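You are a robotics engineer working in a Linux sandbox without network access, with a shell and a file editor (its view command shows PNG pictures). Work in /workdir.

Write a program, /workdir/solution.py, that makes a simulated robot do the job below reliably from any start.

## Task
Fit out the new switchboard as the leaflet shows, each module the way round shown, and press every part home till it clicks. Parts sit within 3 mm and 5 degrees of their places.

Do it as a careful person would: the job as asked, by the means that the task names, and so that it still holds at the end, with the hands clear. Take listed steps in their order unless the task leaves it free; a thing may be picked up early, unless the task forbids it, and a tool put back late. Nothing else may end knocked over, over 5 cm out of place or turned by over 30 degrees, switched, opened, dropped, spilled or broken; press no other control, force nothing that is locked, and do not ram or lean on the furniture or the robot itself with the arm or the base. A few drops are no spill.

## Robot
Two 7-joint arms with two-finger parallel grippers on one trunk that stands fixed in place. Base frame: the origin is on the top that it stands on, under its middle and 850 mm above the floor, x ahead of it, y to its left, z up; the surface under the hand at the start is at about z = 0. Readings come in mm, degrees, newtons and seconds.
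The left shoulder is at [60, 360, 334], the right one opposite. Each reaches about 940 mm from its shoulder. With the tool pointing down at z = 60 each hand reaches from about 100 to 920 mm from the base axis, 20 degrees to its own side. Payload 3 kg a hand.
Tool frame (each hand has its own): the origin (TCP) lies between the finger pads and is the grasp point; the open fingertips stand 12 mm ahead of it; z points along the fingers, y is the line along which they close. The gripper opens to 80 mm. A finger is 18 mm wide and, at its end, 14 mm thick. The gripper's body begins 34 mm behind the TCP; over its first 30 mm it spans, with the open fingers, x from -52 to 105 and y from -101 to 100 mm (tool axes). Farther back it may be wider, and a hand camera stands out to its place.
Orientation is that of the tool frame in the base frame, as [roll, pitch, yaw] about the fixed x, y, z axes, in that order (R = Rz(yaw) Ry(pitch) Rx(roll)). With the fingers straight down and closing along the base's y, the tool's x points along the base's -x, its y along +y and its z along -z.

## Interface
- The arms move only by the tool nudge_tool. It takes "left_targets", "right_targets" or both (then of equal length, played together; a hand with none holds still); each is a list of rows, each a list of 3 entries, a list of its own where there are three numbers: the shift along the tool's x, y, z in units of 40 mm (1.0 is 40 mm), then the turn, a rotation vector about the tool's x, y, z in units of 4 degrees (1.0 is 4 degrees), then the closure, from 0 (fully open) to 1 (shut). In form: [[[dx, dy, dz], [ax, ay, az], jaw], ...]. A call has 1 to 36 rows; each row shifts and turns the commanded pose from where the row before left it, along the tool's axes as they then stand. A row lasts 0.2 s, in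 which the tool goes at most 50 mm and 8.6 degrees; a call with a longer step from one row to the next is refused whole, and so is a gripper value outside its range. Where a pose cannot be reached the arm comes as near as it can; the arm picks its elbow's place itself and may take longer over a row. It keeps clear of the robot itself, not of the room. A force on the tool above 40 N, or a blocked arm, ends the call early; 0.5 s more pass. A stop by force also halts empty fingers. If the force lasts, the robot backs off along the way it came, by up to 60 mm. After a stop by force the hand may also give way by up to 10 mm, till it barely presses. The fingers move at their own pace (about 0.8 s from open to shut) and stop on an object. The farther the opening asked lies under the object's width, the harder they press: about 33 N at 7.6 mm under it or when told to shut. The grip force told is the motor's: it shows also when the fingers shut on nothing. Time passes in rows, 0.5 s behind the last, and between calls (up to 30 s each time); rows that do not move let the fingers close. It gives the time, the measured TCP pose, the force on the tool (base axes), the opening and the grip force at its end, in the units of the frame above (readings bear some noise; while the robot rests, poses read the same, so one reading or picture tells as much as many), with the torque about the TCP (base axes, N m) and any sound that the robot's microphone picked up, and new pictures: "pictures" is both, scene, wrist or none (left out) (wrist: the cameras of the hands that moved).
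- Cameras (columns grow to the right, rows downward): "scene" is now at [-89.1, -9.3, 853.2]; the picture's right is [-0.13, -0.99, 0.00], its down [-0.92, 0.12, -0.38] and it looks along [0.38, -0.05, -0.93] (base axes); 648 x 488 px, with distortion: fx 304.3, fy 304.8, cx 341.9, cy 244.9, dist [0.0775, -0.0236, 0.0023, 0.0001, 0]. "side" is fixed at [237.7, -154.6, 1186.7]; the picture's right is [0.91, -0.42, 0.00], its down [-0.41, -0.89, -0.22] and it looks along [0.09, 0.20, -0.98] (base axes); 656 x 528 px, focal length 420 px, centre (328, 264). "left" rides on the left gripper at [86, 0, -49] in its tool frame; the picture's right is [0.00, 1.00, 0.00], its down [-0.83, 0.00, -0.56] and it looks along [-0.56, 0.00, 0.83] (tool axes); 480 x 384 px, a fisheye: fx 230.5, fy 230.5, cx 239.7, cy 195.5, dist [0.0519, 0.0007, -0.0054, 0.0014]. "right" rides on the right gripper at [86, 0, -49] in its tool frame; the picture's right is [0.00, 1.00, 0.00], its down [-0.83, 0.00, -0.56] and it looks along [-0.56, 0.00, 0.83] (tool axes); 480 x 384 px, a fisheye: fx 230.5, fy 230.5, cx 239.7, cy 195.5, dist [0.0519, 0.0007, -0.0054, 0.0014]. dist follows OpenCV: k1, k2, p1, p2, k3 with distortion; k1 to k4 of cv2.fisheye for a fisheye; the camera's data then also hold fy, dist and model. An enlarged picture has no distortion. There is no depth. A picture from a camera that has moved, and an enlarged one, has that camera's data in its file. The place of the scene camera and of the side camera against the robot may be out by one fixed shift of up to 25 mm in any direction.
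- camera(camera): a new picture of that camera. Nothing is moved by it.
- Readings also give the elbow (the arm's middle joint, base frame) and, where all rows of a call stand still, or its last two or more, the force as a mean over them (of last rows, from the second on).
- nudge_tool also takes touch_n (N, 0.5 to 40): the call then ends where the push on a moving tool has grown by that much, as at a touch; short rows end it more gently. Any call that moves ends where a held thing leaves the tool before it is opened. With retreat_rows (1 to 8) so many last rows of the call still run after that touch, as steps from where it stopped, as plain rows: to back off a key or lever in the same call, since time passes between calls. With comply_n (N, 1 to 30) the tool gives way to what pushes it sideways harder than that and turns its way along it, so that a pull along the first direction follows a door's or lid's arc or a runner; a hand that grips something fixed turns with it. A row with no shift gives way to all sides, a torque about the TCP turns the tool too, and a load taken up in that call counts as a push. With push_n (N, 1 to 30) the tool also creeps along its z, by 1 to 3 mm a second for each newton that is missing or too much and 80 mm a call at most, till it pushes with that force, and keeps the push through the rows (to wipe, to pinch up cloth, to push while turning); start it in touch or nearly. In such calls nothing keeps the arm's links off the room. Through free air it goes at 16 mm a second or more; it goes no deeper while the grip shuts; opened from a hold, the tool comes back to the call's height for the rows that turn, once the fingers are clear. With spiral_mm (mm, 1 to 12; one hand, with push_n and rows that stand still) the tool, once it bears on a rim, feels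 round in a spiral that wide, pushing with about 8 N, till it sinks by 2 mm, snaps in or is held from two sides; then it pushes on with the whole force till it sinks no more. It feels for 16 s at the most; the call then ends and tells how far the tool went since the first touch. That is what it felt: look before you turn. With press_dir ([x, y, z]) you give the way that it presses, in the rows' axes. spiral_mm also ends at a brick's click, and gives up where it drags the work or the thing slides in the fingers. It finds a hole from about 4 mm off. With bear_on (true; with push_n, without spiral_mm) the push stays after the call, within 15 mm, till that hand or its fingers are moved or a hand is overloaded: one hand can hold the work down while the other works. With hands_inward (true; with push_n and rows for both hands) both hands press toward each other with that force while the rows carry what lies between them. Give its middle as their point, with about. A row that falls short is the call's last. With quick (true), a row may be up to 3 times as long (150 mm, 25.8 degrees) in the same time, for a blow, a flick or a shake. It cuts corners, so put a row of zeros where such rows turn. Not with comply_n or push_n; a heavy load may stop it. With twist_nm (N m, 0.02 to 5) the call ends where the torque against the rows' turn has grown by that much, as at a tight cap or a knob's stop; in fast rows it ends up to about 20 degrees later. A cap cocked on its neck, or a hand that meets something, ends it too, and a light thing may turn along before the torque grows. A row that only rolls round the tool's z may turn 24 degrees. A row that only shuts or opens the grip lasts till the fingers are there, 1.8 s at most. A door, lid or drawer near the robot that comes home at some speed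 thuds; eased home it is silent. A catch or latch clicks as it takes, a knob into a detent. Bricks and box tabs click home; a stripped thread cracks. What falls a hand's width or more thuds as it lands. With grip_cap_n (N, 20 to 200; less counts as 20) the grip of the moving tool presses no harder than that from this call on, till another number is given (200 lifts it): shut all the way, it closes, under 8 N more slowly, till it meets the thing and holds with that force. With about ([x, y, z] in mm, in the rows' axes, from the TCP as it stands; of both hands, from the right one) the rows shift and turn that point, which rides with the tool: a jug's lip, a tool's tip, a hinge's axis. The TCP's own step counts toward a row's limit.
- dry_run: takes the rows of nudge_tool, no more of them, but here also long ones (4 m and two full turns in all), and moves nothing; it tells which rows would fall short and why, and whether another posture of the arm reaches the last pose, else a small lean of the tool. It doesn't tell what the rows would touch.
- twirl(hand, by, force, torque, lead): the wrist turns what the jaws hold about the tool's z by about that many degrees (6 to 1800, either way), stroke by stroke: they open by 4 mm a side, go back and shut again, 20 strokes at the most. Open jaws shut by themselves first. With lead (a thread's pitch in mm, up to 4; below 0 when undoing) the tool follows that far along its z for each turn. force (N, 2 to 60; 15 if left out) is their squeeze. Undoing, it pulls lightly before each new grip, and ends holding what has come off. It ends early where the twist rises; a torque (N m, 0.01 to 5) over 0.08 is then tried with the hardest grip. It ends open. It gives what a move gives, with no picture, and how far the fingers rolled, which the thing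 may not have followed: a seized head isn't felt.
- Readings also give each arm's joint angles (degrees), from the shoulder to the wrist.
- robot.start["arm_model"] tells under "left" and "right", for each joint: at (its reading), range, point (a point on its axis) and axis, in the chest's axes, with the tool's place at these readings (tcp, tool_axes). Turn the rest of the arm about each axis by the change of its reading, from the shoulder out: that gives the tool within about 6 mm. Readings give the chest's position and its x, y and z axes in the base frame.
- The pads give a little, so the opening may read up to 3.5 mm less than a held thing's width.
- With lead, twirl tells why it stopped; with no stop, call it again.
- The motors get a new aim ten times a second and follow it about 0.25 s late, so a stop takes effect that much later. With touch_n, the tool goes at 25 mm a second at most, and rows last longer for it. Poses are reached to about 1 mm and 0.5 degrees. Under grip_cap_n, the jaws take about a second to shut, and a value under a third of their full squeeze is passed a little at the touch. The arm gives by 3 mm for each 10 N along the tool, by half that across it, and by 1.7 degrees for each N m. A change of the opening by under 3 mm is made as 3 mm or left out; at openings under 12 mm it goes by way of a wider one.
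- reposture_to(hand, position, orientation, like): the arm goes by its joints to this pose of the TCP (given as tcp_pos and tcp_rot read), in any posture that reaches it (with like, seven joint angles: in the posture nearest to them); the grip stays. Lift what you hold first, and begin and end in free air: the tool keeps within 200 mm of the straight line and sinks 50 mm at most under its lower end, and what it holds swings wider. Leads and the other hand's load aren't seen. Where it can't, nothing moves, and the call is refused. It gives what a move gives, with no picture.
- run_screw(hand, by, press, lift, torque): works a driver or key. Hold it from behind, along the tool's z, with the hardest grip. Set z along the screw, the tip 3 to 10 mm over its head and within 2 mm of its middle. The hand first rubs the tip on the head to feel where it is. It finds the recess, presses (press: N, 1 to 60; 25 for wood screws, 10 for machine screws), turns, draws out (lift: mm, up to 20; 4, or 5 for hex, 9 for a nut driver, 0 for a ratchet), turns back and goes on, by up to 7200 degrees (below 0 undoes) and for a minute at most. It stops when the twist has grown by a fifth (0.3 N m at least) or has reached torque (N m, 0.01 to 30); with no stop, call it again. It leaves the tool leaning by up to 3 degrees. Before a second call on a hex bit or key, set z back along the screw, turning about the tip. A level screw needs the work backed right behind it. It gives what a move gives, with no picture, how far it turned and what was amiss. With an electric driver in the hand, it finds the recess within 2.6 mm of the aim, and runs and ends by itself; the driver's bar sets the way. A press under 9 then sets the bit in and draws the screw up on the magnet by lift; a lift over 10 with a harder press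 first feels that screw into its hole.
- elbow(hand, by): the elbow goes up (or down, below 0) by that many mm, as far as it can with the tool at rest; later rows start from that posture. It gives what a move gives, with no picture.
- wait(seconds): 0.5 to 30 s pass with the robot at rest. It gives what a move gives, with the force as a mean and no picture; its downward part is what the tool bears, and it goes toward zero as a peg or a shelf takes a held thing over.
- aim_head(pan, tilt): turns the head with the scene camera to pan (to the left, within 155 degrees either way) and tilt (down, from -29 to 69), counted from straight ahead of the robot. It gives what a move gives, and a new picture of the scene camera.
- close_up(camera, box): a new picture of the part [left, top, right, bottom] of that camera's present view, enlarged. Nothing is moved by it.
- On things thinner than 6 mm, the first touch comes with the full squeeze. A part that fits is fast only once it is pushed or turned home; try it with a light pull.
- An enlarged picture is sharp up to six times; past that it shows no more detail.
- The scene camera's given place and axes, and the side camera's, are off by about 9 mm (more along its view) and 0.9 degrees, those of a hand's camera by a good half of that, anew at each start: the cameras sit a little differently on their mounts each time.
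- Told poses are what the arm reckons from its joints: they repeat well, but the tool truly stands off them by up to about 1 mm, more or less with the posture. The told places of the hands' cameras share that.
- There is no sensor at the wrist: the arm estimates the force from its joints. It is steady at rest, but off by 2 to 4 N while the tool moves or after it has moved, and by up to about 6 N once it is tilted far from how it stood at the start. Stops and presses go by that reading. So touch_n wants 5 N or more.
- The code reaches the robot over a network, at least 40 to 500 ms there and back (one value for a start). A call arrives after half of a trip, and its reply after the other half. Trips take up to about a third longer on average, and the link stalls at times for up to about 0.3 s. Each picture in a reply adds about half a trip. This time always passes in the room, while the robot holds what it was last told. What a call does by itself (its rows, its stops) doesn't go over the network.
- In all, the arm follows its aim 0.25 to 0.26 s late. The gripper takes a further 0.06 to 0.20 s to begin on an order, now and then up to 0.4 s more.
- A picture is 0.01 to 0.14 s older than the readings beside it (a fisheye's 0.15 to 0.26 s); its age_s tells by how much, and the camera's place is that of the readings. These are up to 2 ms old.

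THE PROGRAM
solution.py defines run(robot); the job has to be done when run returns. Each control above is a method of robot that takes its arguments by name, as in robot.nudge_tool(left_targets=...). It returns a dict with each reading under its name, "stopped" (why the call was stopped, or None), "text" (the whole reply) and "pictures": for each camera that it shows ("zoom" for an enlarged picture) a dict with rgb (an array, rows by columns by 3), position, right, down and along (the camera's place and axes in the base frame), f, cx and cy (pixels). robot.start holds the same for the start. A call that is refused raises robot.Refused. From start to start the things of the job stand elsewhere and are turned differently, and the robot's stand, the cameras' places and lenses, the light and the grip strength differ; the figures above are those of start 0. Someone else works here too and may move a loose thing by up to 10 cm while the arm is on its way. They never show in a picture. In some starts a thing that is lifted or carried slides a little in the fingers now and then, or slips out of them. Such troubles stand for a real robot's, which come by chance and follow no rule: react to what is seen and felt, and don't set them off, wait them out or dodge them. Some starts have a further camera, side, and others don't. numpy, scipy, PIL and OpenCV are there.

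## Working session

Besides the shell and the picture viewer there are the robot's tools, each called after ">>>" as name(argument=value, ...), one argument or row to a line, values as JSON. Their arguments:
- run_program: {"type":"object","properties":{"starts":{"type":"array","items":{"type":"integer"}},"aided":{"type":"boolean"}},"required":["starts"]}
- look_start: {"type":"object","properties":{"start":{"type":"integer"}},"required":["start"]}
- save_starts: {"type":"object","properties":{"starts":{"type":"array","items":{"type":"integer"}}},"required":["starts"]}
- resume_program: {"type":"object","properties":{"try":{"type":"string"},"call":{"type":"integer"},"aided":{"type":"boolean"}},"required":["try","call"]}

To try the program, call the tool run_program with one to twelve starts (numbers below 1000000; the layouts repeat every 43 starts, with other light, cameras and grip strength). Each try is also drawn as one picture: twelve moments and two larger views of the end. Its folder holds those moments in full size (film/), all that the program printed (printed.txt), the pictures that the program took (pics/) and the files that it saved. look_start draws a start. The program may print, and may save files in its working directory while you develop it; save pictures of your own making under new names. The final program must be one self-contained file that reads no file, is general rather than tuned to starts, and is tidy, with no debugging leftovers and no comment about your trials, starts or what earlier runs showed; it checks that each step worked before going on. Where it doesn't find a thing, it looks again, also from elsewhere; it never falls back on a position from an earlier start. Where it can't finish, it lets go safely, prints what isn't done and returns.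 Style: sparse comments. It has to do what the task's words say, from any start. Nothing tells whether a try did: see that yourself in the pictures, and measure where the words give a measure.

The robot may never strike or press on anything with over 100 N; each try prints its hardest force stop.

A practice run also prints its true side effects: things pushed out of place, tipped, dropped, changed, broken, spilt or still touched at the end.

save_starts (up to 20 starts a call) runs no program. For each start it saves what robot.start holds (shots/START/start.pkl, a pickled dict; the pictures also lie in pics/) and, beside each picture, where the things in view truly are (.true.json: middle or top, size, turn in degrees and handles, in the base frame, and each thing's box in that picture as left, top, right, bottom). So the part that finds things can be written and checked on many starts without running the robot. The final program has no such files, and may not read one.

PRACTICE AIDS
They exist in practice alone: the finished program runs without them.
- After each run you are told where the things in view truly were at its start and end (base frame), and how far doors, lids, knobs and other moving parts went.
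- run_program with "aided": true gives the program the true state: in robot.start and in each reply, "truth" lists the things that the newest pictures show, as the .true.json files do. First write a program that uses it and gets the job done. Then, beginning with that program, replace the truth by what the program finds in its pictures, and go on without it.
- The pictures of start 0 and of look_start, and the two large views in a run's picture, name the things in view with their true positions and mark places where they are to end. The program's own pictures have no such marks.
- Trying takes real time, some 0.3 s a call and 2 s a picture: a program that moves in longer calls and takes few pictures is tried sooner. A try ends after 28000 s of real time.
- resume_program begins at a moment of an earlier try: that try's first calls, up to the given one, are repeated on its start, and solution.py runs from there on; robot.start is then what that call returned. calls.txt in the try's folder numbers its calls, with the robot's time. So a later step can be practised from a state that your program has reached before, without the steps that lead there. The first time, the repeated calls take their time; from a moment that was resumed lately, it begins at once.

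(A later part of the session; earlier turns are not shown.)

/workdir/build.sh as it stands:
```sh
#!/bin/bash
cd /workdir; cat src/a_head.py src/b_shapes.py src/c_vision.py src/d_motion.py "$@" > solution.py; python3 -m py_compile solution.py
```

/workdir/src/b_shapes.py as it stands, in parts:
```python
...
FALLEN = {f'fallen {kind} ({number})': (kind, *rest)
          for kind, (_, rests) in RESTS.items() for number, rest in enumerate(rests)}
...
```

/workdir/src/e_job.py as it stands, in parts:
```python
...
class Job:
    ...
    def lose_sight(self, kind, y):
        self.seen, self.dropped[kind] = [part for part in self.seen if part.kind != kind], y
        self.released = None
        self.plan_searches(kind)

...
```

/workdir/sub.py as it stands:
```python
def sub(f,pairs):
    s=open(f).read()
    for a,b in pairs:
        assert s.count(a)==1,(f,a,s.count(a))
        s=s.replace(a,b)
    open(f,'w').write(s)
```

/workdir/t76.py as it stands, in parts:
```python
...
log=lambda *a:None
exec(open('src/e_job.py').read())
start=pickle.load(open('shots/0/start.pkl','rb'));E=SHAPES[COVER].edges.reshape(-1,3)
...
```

```bash
cd /workdir && cat > ed29.py <<'E'
from sub import sub
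sub('src/e_job.py',[
('''        self.seen, self.dropped[kind] = [part for part in self.seen if part.kind != kind], y
        self.released = None
''','''        self.seen = [part for part in self.seen if part.kind != kind and part.kind not in FALLEN]
        self.dropped[kind], self.released = y, None
''')])
E
python3 ed29.py; ./build.sh src/e_job.py dbg.py; cat src/b_shapes.py
```

```text
# ---------------------------------------------------------------- the parts, each in its own frame

def path(*corners, piece=5):
    """A polyline cut into short pieces."""
    pieces = []
    for start, end in zip(corners, corners[1:]):
        points = np.linspace(start, end, int(np.ceil(norm(np.subtract(end, start)) / piece)) + 1)
        pieces += zip(points, points[1:])
    return pieces


def rectangle(width, length, z, x=0, y=0, piece=5):
    corners = [(x + a * width / 2, y + b * length / 2, z) for a, b in ((1, 1), (-1, 1), (-1, -1), (1, -1), (1, 1))]
    return path(*corners, piece=piece)


def circle(diameter, z, x=0, y=0):
    angles = np.linspace(0, 2 * np.pi, max(8, int(diameter * 0.8)), endpoint=False)
    out = np.c_[np.cos(angles), np.sin(angles), 0 * angles] * diameter / 2
    along = np.c_[-out[:, 1], out[:, 0], 0 * angles] * angles[1] * 0.4
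    return list(zip(out + (x, y, z) - along, out + (x, y, z) + along))


def uprights(width, length, low, high):
    return [piece for a in (-1, 1) for b in (-1, 1)
            for piece in path((a * width / 2, b * length / 2, low), (a * width / 2, b * length / 2, high))]


def block(width, length, low, high, x=0, y=0):
    return (x - width / 2, y - length / 2, low), (x + width / 2, y + length / 2, high)


def drum(diameter, low, high):
    return [block(diameter * np.cos(a), diameter * np.sin(a), low, high) for a in np.radians([15, 35, 55, 75])]


def unblocked(points, eye, blockers):
    """Which of the points the eye sees past these placed blocks."""
    free = np.ones(len(points), bool)
    for place, blocks in blockers:
        back = np.linalg.inv(place)
        start = apply(back, points)[:, None]
        way = apply(back, eye) - start + 1e-9
        low, high = (blocks[:, 0] - start) / way, (blocks[:, 1] - start) / way
        enters, leaves = np.minimum(low, high).max(-1), np.maximum(low, high).min(-1)
        free &= ~(np.maximum(enters, 0) < np.minimum(leaves, 1)).any(1)
    return free


class Shape:
    """Edges to be seen, solid blocks and spots of known colour; the origin is on the ground under the middle."""

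    def __init__(self, edges, blocks, spots, lookalikes=(0,), attitude=np.eye(4)):
        self.makings, self.lookalikes, self.attitude = (edges, blocks, spots), lookalikes, attitude
        self.edges, self.blocks = apply(attitude, edges), np.array(blocks, float)
        places = apply(attitude, [place for place, _ in spots])
        colours = np.array([colour for _, colour in spots], float)
        self.spots, self.colours = places[self.is_bare(places)], colours[self.is_bare(places)]
        self.radius, self.top = norm(self.edges).max(), self.edges[..., 2].max()

    def is_bare(self, points):
        return unblocked(points + (0, 0, 1.9), (0, 0, 1e6), [(self.attitude, self.blocks + [[-0.3], [0.3]])])

    def solid(self, place):
        return place @ self.attitude, self.blocks + [[0.15], [-0.15]]

    def tipped(self, yaw, tilt):
        """The shape turned by yaw, then tipped over toward x."""
        rotation = turn('YZ', [tilt, yaw])
        x, _, z = (self.edges.reshape(-1, 3) @ rotation.T).T
        return Shape(*self.makings, (0, 180), pose((-(x.min() + x.max()) / 2, 0, -z.min()), rotation))


WHITE, GREY, BLACK, HOLE = (210, 208, 206), (178, 183, 196), (70, 71, 76), (52, 51, 51)
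BLUE, RED, GREEN, ORANGE = (96, 138, 195), (198, 58, 45), (90, 166, 82), (222, 133, 58)
SLATE, YELLOW, CREAM, BODY = (93, 92, 96), (205, 175, 63), (180, 168, 145), (58, 60, 63)
FACE, QUARTERS = 33, (0, 90, 180, 270)


def module(width, colour, edges=(), blocks=(), spots=(), lookalikes=QUARTERS):
    body = width - 2.4, 39.8
    edges = [*rectangle(width, 44, FACE), *rectangle(width, 44, 24), *uprights(width, 44, 24, FACE),
             *rectangle(*body, 3), *uprights(*body, 3, 23), *edges]
    rim = [((x * (width / 2 - 4), y * 19.7, FACE), colour) for x in (-1, 1) for y in (-1, 1)]
    return Shape(edges, [block(width, 44, 24, FACE), block(*body, 1.5, 24), *blocks], [*rim, *spots], lookalikes)


def bare_module(width, colour, edges=(), blocks=()):
    """A module as it shows from its sides and from below."""
    body, foot = (width - 2.5, 39.8), (width - 5.5, 36.8)
    edges = [*rectangle(width, 44, FACE), *rectangle(width, 44, 24), *uprights(width, 44, 24, FACE),
             *rectangle(*body, 24), *rectangle(*body, 4.2), *uprights(*body, 4.2, 23), *rectangle(*foot, 0.2), *edges]
    sides = [(-1, -0.6), (-1, 0), (-1, 0.6), (-0.5, 1), (0, 1), (0.5, 1), (-0.5, -1), (0.5, -1), (1, -0.6), (1, 0.6)]
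    spots = [*(((x * width / 2, y * 22, 28.5), colour) for x, y in sides),
             *(((x * body[0] / 2, y * body[1] / 2, z), BODY) for x, y in sides for z in (9, 18)),
             *(((x * foot[0] / 3, y * foot[1] / 3, 0), BODY) for x, y in sides)]
    return Shape(edges, [block(width, 44, 24, FACE), block(*body, 4.2, 24), block(*foot, 0.2, 4.2), *blocks], spots)


def rocker(colour):
    def sloped(points):
        return np.add(points, np.array(points)[..., 1:2] * [0, 0, 0.077] + [0, 0, 35.55])

    edges = [*sloped(rectangle(16.8, 35.3, 0) + rectangle(11, 5.5, 0.2, y=-12.7)), *rectangle(16.8, 35.3, FACE)]
    spots = [*((sloped((x, y, 0.2)), colour) for x in (-3, 3) for y in (0, 12.7)),
             *((sloped((x, -12.7, 0.2)), WHITE) for x in (-2, 2))]
    blocks = [block(16.8, 35.3, FACE, 34.2), block(16.8, 5, FACE, 36.5, y=15.1)]
    return module(21.7, WHITE, edges, blocks, spots, (0, 180))


def holed(colour, holes, edges=(), blocks=()):
    """A wide module with round marks; what the marks' quarter turns would cover is plain."""
    centres = np.array([(x, y, FACE) for _, x, y in holes])
    plain = [point for angle in QUARTERS[1:] for point in centres @ turn('z', angle)
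             if norm(centres - point).min() > 6.5]
    spots = [*((point, HOLE) for point, (size, _, _) in zip(centres, holes) if size > 2.5),
             *((point, colour) for point in plain)]
    rims = [piece for size, x, y in holes for piece in circle(size, FACE, x, y)]
    return module(44.2, colour, [*rims, *edges], blocks, spots)


def cap(colour):
    edges = [*circle(39.9, 9), *circle(39.9, 11), *circle(38.1, 12.3), *rectangle(13.5, 22.6, 26.2, piece=4),
             *rectangle(13.6, 23.9, 12.3, piece=4), *uprights(14, 23.1, 13.3, 25.2)]
    spots = [*(((0, y, 26.2), colour) for y in (-7, 0, 7)), *(((x, 0, 12.3), colour) for x in (-14, 14))]
    return Shape(edges, [*drum(39.9, 9, 11), *drum(38.1, 11, 12.3), block(13.5, 22.6, 12.3, 26.2)], spots)


def bare_cap(colour, pins):
    """A cap with its pins, as it shows from any side."""
    edges, blocks, spots = cap(colour).makings
    edges = [*edges, *(piece for x, y in pins for piece in circle(5, 0, x, y))]
    blocks = [*blocks, *(block(5, 5, 0.3, 9, x, y) for x, y in pins)]
    faces = [*((x, y, 9) for x in (-5, 5) for y in (-3, 3)), *((x, y, 22) for x in (-6.75, 6.75) for y in (-5, 5)),
             *((x, y, 22) for x in (-2, 2) for y in (-11.3, 11.3))]
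    return Shape(edges, blocks, [*spots, *((place, colour) for place in faces)])


def bare_knob():
    """The knob as it shows on its side."""
    flanks = [piece for side in (1, -1) for piece in path((0, side * 12.9, 0), (0, side * 11.75, 16), piece=2)]
    return Shape([*circle(23.5, 16), *circle(25.8, 0), *flanks], drum(23.5, 0, 16),
                 [((-12.3, y, z), BLACK) for y in (-3, 3) for z in (4, 12)])


def case():
    arrow = path((-10.4, 56.8, 36), (10.4, 56.8, 36), (0, 71.2, 36), (-10.4, 56.8, 36))
    edges = rectangle(222, 152, 36, piece=10) + arrow
    for y, walls in ((32, (-67.5, -45, -22.5, 0, 22.5, 67.5)), (-32, (-67.5, -22.5, 0, 22.5, 67.5))):
        for left, right in zip(walls, walls[1:]):
            edges += rectangle(right - left - 2.2, 41, 36, (left + right) / 2, y, piece=7)
    spots = [*(((x, 61, 36), YELLOW) for x in (-2, 0, 2)),
             *(((x, y, 36), SLATE) for x, y in ((0, -61), (-30, 61), (30, 61), (0, 0)))]
    return Shape(edges, [block(222, 152, 0, 36)], spots, (0, 180))


def cover():
    edges = rectangle(222.1, 151.3, 7.45, piece=10) + rectangle(221.6, 151.9, 1.1, piece=10)
    edges += [piece for z in (0, 8) for y in (32.05, -32.05) for piece in rectangle(136.1, 46.2, z, y=y, piece=8)]
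    blocks = [block(221.6, 17.9, 0, 7.45), *(block(221.6, 20.5, 0, 7.45, y=side * 65.4) for side in (1, -1)),
              *(block(42.8, 151.3, 0, 7.45, x=side * 89.45) for side in (1, -1)), block(140, 17.9, 0, 8),
              *(block(140, 2, 0, 8, y=side * 56.15) for side in (1, -1)),
              *(block(2, 114, 0, 8, x=side * 69.05) for side in (1, -1))]
    return Shape(edges, blocks, [((x, y, 8), CREAM) for x in (-85, -40, 40, 85) for y in (-65, 0, 65)])


COVER = 'cover plate'
SHAPES = {
    'case': case(),
    COVER: cover(),
    'black rocker': rocker(BLACK),
    'blue bell push': rocker(BLUE),
    'red lamp rocker': rocker(RED),
    'blank module': module(21.7, WHITE, spots=[((0, y, FACE), WHITE) for y in (-12, -6, 0, 6, 12)], lookalikes=(0,)),
    'fan regulator': holed(WHITE, [(1.5 + 0.68 * i, *turn('z', -60 * i)[:2, 1] * 17.3) for i in range(5)],
                           circle(4, 42.4), drum(6, FACE, 42.3)),
    'white outlet': holed(WHITE, [(5.9, 0, 11.3), (5.9, -9.5, -10.7), (5.9, 9.5, -10.7),
                                  (4.2, -8.4, -0.9), (4.2, 8.4, -0.9)]),
    'grey outlet': holed(GREY, [(8.3, 0, 14.4), (8.3, -12.7, -11.1), (8.3, 12.7, -11.1)]),
    'knob': Shape(circle(24.2, 16) + circle(25.8, 0.2), drum(23.5, 0, 16) + drum(27.5, 2, 11),
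                  [((x, y, 16), BLACK) for x in (-5, 5) for y in (-5, 5)]),
    'green cap': cap(GREEN),
    'orange cap': cap(ORANGE),
}

SMALL_PARTS = [kind for kind in SHAPES if kind not in ('case', COVER)]
COUNTER, TRAY_FLOOR, COVER_REST, CASE_TOP, MODULE_HEADS = 0, 4, 16, 36, 45


def module_rests(yaw, width, tilts=(25, 55, 85, 120, 154)):
    return [(yaw, tilt, 35, width) if tilt < 135 else (yaw, tilt, 6, width - 3) for tilt in tilts]


# How a fallen part may lie or lean: its yaw and tilt, and the height on its axis and the width at which it is gripped.
NARROW_RESTS = bare_module(21.7, WHITE), module_rests(0, 44) + module_rests(90, 21.7, (25, 55, 85, 120, 180))
WIDE_RESTS = module_rests(0, 44) + module_rests(90, 44, (85, 180))
CAP_RESTS = [(yaw, tilt, 10.5, 39.9) for yaw, tilt in ((0, 40), (90, 40), (270, 40), (0, 131), (180, 131),
                                                       (90, 119), (270, 119), (0, 180))]
RESTS = {
    **dict.fromkeys(['black rocker', 'blue bell push', 'red lamp rocker', 'blank module'], NARROW_RESTS),
    'fan regulator': (bare_module(44.2, WHITE, circle(5, 42.4), drum(6, FACE, 42.3)), WIDE_RESTS[:-1]),
    'white outlet': (bare_module(44.2, WHITE), WIDE_RESTS),
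    'grey outlet': (bare_module(44.2, GREY), WIDE_RESTS),
    'knob': (bare_knob(), [(0, 94, 10, 25)]),
    'green cap': (bare_cap(GREEN, [(0, 11.3), (-9.5, -10.7), (9.5, -10.7)]), CAP_RESTS),
    'orange cap': (bare_cap(ORANGE, [(0, 14.4), (-12.7, -11.1), (12.7, -11.1)]), CAP_RESTS),
}
FALLEN = {f'fallen {kind} ({number})': (kind, *rest)
          for kind, (_, rests) in RESTS.items() for number, rest in enumerate(rests)}
SHAPES.update({name: RESTS[kind][0].tipped(yaw, tilt) for name, (kind, yaw, tilt, _, _) in FALLEN.items()})


def joined(parts, lookalikes=(0,)):
    """Parts at places that differ by quarter turns, as one shape."""
    parts = [(SHAPES[kind], place) for kind, place in parts]
    return Shape(np.vstack([apply(place, shape.edges) for shape, place in parts]),
                 np.vstack([np.sort(apply(place, shape.blocks), axis=1) for shape, place in parts]),
                 [spot for shape, place in parts for spot in zip(apply(place, shape.spots), shape.colours)], lookalikes)


def assembly(parts):
    return joined([('case', np.eye(4)), *parts], (0, 180))
```

```bash
cd /workdir && cat src/c_vision.py
```

```text
# ---------------------------------------------------------------- vision

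FAIR, CLEAR, GOOD = 0.33, 0.43, 0.5


class View:
    """An enlarged (pinhole) picture of a hand camera, with what is known to block its sight."""

    def __init__(self, picture, told, mount, blockers):
        self.told, self.camera = told, twisted(told, mount)
        self.focal, self.middle = picture['f'], np.array([picture['cx'], picture['cy']])
        self.image = cv2.GaussianBlur(np.asarray(picture['rgb'], np.float32), (0, 0), 0.8)
        self.size = np.array(self.image.shape[1::-1])
        self.blockers, self.maps = blockers, {}

    def project(self, points, camera=None):
        local = apply(np.linalg.inv(self.camera if camera is None else camera), points)
        return local[..., :2] / np.maximum(local[..., 2:], 1) * self.focal + self.middle

    def sample(self, pixels):
        return cv2.remap(self.image, pixels.astype(np.float32), None, cv2.INTER_LINEAR,
                         borderMode=cv2.BORDER_REPLICATE)

    def shows(self, points, blockers=()):
        pixels = self.project(points)
        inside = ((pixels > 3) & (pixels < self.size - 4)).all(-1)
        return inside & unblocked(points, self.camera[:3, 3], [*self.blockers, *blockers])

    def edge_maps(self, z, corner, size, cell):
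        """Seen from straight above at a level: how clearly an edge runs in each of eight directions."""
        key = z, *corner, *size, cell
        if key not in self.maps:
            fine = int(np.ceil(cell / 0.9))
            x, y = np.meshgrid(*(corner[i] + np.arange(size[i] * fine) * cell / fine for i in (0, 1)))
            pixels = self.project(np.dstack([x, y, np.full_like(x, z)]))
            above = cv2.GaussianBlur(self.sample(pixels), (0, 0), 0.8)
            inside = ((pixels > 2) & (pixels < self.size - 3)).all(-1)
            dx, dy = (cv2.Sobel(above, cv2.CV_32F, *order) / 4 for order in ((1, 0), (0, 1)))
            floor = 4 + 0.06 * above.mean(-1)
            maps = []
            for angle in np.arange(8) * np.pi / 8:
                across, along = (norm(dx * np.float32(np.cos(a)) + dy * np.float32(np.sin(a)))
                                 for a in (angle + np.pi / 2, angle))
                clear = np.maximum(across - 2 * along, 0)
                clear = np.where(inside, clear / (clear + floor), np.float32(0.2))
                maps.append(cv2.dilate(clear, np.ones((fine + 1 | 1,) * 2))[::fine, ::fine].copy())
            self.maps[key] = maps
        return self.maps[key]


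class Contour:
    """The picture's edges that run beside each visible piece of a shape's outline."""

    def __init__(self, view, shape, place, reach, blockers=()):
        blockers = [shape.solid(place), *blockers]
        ends = apply(place, shape.edges)
        pixels = view.project(ends)
        along = pixels[:, 1] - pixels[:, 0]
        self.shown = (view.shows(ends[:, 0], blockers) & view.shows(ends[:, 1], blockers)
                      & (norm(along) > 1.5))
        self.view, self.count = view, int(self.shown.sum())
        if not self.count:
            return
        pixels, along = pixels[self.shown], along[self.shown]
        self.points = shape.edges[self.shown].mean(1)
        self.normals = along[:, ::-1] * [1, -1] / norm(along)[:, None]
        self.pixels = view.project(apply(place, self.points))
        self.scale = view.focal / apply(np.linalg.inv(view.camera) @ place, self.points)[:, 2]
        span = int(reach * self.scale.max()) + 4
        steps = np.arange(-span, span + 1)
        line = self.pixels[:, None] + steps[:, None] * self.normals[:, None]
        profile = np.mean([view.sample(line + t * along[:, None]) for t in np.linspace(-0.4, 0.4, 7)], 0)
        slope = norm(profile[:, 2:] - profile[:, :-2])
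        before, here, after = slope[:, :-2], slope[:, 1:-1], slope[:, 2:]
        peak = (here >= before) & (here > after)
        floor = 2.5 + 0.04 * profile[:, 2:-2].mean(-1)
        self.offsets = steps[2:-2] + peak * 0.5 * (before - after) / np.minimum(before - 2 * here + after, -1e-6)
        self.weights = peak * here ** 2 / (here ** 2 + floor ** 2)

    def moves(self, place, camera=None):
        """How far, in pixels, each piece lies from where the picture was read."""
        return ((self.view.project(apply(place, self.points), camera) - self.pixels) * self.normals).sum(-1)

    def nearest(self, moves, width):
        """Offset and weight of the edge that suits each piece best."""
        spread = np.maximum(width * self.scale, 0.7)[:, None]
        weights = self.weights * np.exp(-0.5 * ((self.offsets - moves[:, None]) / spread) ** 2)
        best = np.arange(self.count), weights.argmax(1)
        return self.offsets[best], weights[best]

    def slopes(self, place):
        return np.array([self.moves(twisted(place, 0.01 * axis)) for axis in np.eye(6)]).T / 0.01

    def best_twist(self, place, spans, step):
        """Tries a grid of twists within the spans."""
        slopes = self.slopes(place)
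        effect = np.percentile(np.abs(slopes) / self.scale[:, None], 90, axis=0)
        counts = np.floor(np.asarray(spans) * effect / step + 0.5).astype(int)
        twists = np.stack(np.meshgrid(*[np.linspace(-s, s, 2 * n + 1) if n else [0]
                                        for s, n in zip(spans, counts)]), -1).reshape(-1, 6)
        width = self.offsets.shape[1]
        spread = np.maximum(0.7 * step * self.scale, 1)[:, None, None]
        lags = np.arange(width)[:, None] - np.arange(width)
        table = (self.weights[:, None] * np.exp(-0.5 * (lags / spread) ** 2)).max(-1)
        index = np.clip(np.rint(twists @ slopes.T).astype(int) + width // 2, 0, width - 1)
        scores = table[np.arange(self.count), index].mean(1)
        scores -= 0.01 * norm(twists / np.maximum(spans, 1e-6))
        return twists[scores.argmax()]


def fit(view, shape, place, spans, slack, blockers=()):
    """Lays a shape's edges on the picture's: searched within spans, then settled with slack to each axis.

    Gives the pose and, for each visible piece of edge, how well the picture bears it out (0 to 1).
    """
    reach = max(spans[:3]) * 1.3 + np.radians(max(spans[3:])) * shape.radius + 1
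    contour = Contour(view, shape, place, reach, blockers)
    if contour.count < 8:
        return place, np.zeros(1)
    step = max(0.5, max(spans[:3]) / 8, 1 / contour.scale.mean())
    place = twisted(place, contour.best_twist(place, spans, step))
    stiffness = 1 / np.maximum(slack, 1e-4) ** 2
    total = np.zeros(6)
    for width in (step, 0.5, 0.3):
        contour = Contour(view, shape, place, 3 * width, blockers)
        if contour.count < 8:
            return place, np.zeros(1)
        slopes, twist = contour.slopes(place), np.zeros(6)
        for _ in range(6):
            offsets, weights = contour.nearest(slopes @ twist, width)
            weighed = slopes.T * weights / np.maximum(0.5 * contour.scale, 1) ** 2
            twist = np.linalg.solve(weighed @ slopes + np.diag(stiffness), weighed @ offsets - stiffness * total)
        place, total = twisted(place, twist), total + twist
    return place, contour.nearest(contour.moves(place), 0.45)[1] ** 2


def fit_freely(view, shape, place, span, tilt=0):
    """Fits a thing at any distance near its place, and at a tilt of up to about so many degrees."""
    ray, fits = place[:3, 3] - view.camera[:3, 3], []
    tilts = [[0, 3, 4, tilt, 0, 0], [3, 0, 4, 0, tilt, 0]] if tilt else []
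    for farther in range(-21, 22, 7):
        fitted = shifted(place, farther * ray / norm(ray))
        for spans in [span, span, 0, 0, 0, 2], *tilts, [3, 3, 4, 0, 0, 1], [1, 1, 1, 0, 0, 0]:
            fitted, borne = fit(view, shape, fitted, spans, [99, 99, 9, 2 + tilt, 2 + tilt, 9])
        fits.append((fitted, borne))
    return max(fits, key=lambda fitted: fitted[1].mean())


def colour_misfits(view, shape, place):
    """How badly the picture shows each of a shape's colours (0 to 9)."""
    spots = apply(place, shape.spots)
    shown = view.shows(spots, [shape.solid(place)])
    if view.shows(spots).mean() < 0.5 or shown.sum() < 2:
        return np.full(1, 9.0)
    seen, wanted = np.log(view.sample(view.project(spots[shown])[None])[0] + 15), np.log(shape.colours[shown] + 15)
    lighter = (seen - wanted).mean(1)
    tint = norm(seen - wanted - lighter[:, None]) / (0.15 + 0.35 * norm(wanted - wanted.mean(1, keepdims=True)))
    shade = (lighter - np.clip(np.median(lighter), -0.35, 0.25)) / 0.45
    misfit = np.minimum(tint ** 2 + np.minimum(shade ** 2, 4), 9)
    return np.array([misfit[(wanted == colour).all(1)].mean() for colour in np.unique(wanted, axis=0)])


def likely_places(view, shape, level, window, count):
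    """The best matches of a shape's upper edges, at any yaw, in a window (x, y, half width) of the counter."""
    middles, ways = shape.edges.mean(1), shape.edges[:, 1] - shape.edges[:, 0]
    upper = (np.abs(ways[:, 2]) < 0.75 * norm(ways)) & shape.is_bare(middles)
    middles, ways = middles[upper], ways[upper]
    cell, rim = (1.5, 27) if shape.radius < 70 else (3, 47)
    size = int(2 * window[2] / cell)
    corner = np.subtract(window[:2], window[2] + rim * cell)
    maps = [view.edge_maps(2 * round(z / 2), corner, (size + 2 * rim,) * 2, cell) for z in level + middles[:, 2]]
    yaws = np.linspace(0, 360, 48 if shape.radius < 70 else 144, endpoint=False)
    scores = np.zeros((len(yaws), size, size), np.float32)
    for index, yaw in enumerate(yaws):
        shifts = np.rint(middles @ turn('z', yaw).T / cell).astype(int) + rim
        directions = np.rint((np.degrees(np.arctan2(ways[:, 1], ways[:, 0])) + yaw) / 22.5).astype(int) % 8
        for clearness, (x, y, _), direction in zip(maps, shifts, directions):
            scores[index] += clearness[direction][y:y + size, x:x + size]
    best, places = scores.max(0) / len(middles), []
    while len(places) < count and best.max() > 0.3:
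        y, x = np.unravel_index(best.argmax(), best.shape)
        places.append(flat(*corner + (np.array([x, y]) + rim) * cell, level, yaws[scores[:, y, x].argmax()]))
        cv2.circle(best, (int(x), int(y)), 8, 0, -1)
    return places


@dataclass(eq=False)
class Sighting:
    kind: str
    place: np.ndarray
    support: float
    evidence: float

    @property
    def is_likely(self):
        """The many ways to lie make chance matches of a fallen part common, so more must speak for one."""
        if self.kind in FALLEN:
            return self.support > GOOD and self.evidence > min(11, len(SHAPES[self.kind].edges) / 15)
        return self.support > FAIR


def weigh(view, kind, place, borne):
    misfit = colour_misfits(view, SHAPES[kind], place).max()
    return Sighting(kind, place, borne.mean() - 0.06 * misfit, (borne - 0.4).sum() - 4 * misfit)


def is_over(case, place):
    return (np.abs(apply(np.linalg.inv(case), place[:3, 3])[:2]) < (111, 76)).all()


def fit_fallen(view, shape, place):
    """Fits a part that touches the level of its place, at about its shape's tilt."""
    level = place[2, 3]
    for spans in [7, 3, 0, 0, 0, 8], [6, 1, 0, 0, 16, 0], [1, 5, 0, 12, 0, 0], [3, 1, 0, 0, 6, 4]:
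        place, _ = fit(view, shape, place, spans, [9, 9, 0.5, 3, 6, 9])
        ray = place[:3, 3] - view.camera[:3, 3]
        place = shifted(place, ray / ray[2] * (level - apply(place, shape.edges)[..., 2].min()))
        if colour_misfits(view, shape, place).max() > 3.5 or tilt_of(place) > 22:
            return place, np.zeros(1)
    return fit(view, shape, place, [1, 1, 0, 0, 0, 0], [9, 9, 0.5, 2, 2, 3])


def fit_upright(view, shape, place):
    swing = 0 if shape is SHAPES['knob'] else np.degrees(5 / shape.radius)
    return fit(view, shape, place, [2.5, 2.5, 0, 0, 0, swing], [9, 9, 0, 0, 0, swing])


def small_sightings(view, kind, window, case, levels):
    """Where a small part may be, each in the likeliest of its lookalike turns."""
    shape, method = SHAPES[kind], fit_fallen if kind in FALLEN else fit_upright
    for level in levels:
        for place in likely_places(view, shape, level, window, 7 if window[2] > 50 else 4):
            if is_over(case, place) == (level == CASE_TOP):
                fits = [method(view, shape, place @ flat(0, 0, 0, angle)) for angle in shape.lookalikes]
                yield max((weigh(view, kind, *fitted) for fitted in fits), key=lambda sighting: sighting.evidence)


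def shows_through(view, board, case, part):
    """Whether edges of the board are seen where the part would hide them."""
    case, _ = fit(view, board, case, [2, 2, 0, 0, 0, 0], [3, 3, 0, 0, 0, 1])
    contour = Contour(view, board, case, 1)
    if not contour.count:
        return False
    hidden = ~unblocked(apply(case, contour.points), view.camera[:3, 3], [SHAPES[part.kind].solid(part.place)])
    borne = contour.nearest(contour.moves(case), 0.45)[1][hidden] ** 2
    return len(borne) > 3 and borne.mean() > 0.35


def cover_sightings(view, window, levels):
    """Where the cover may lie, level or askew."""
    for level in (COVER_REST, MODULE_HEADS) if CASE_TOP in levels else (COVER_REST,):
        places = likely_places(view, SHAPES[COVER], level, window, 2)
        for place in places + [flat(*window[:2], level, yaw_of(best)) for best in places[:1]]:
            yield weigh(view, COVER, *fit_freely(view, SHAPES[COVER], place, 4, 7))


def is_same(view, part, likelier):
    """Whether two sightings stand too close, or in the same line of sight, to be two things."""
    eye, (place, blocks) = view.camera[:3, 3], SHAPES[part.kind].solid(part.place)
    rays = apply(place, blocks.mean(1)) - eye
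    in_line = not unblocked(eye - rays * eye[2] / rays[:, 2:], eye, [SHAPES[likelier.kind].solid(likelier.place)]).all()
    close = apart(part.place, likelier.place) < (100 if part.kind == COVER else 20)
    return close or in_line and likelier.kind in FALLEN


def recognise(view, kinds, window, case, levels):
    """The parts of these kinds that are in a window of the counter."""
    sightings = [sighting for kind in kinds for sighting in
                 (cover_sightings(view, window, levels) if kind == COVER
                  else small_sightings(view, kind, window, case, levels))]
    kept = []
    for sighting in sorted(sightings, key=lambda sighting: -sighting.evidence):
        if sighting.is_likely and not any(is_same(view, sighting, other) for other in kept):
            kept.append(sighting)
    return kept
```

```bash
cd /workdir && ls shots | wc -l; ls shots/3 shots/3/pics; ls v | head -50; ls runs | head -12
```

```text
30
shots/3:
pics
start.pkl

shots/3/pics:
000_left.json
000_left.png
000_left.true.json
000_right.json
000_right.png
000_right.true.json
000_scene.json
000_scene.png
000_scene.true.json
000_side.json
000_side.png
000_side.true.json
a.png
b.png
f_027_start20_15.png
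f_027_start20_18.png
f_033_start1_24.png
f_033_start1_27.png
f_034_start3_30.png
f_034_start3_31.png
m0.png
m12.png
m18.png
m6.png
o0
o1
003_start1
004_start1
005_start2
006_start1
007_start1
008_start20
009_start1
010_start13
010_start2
010_start22
010_start27
010_start4
```

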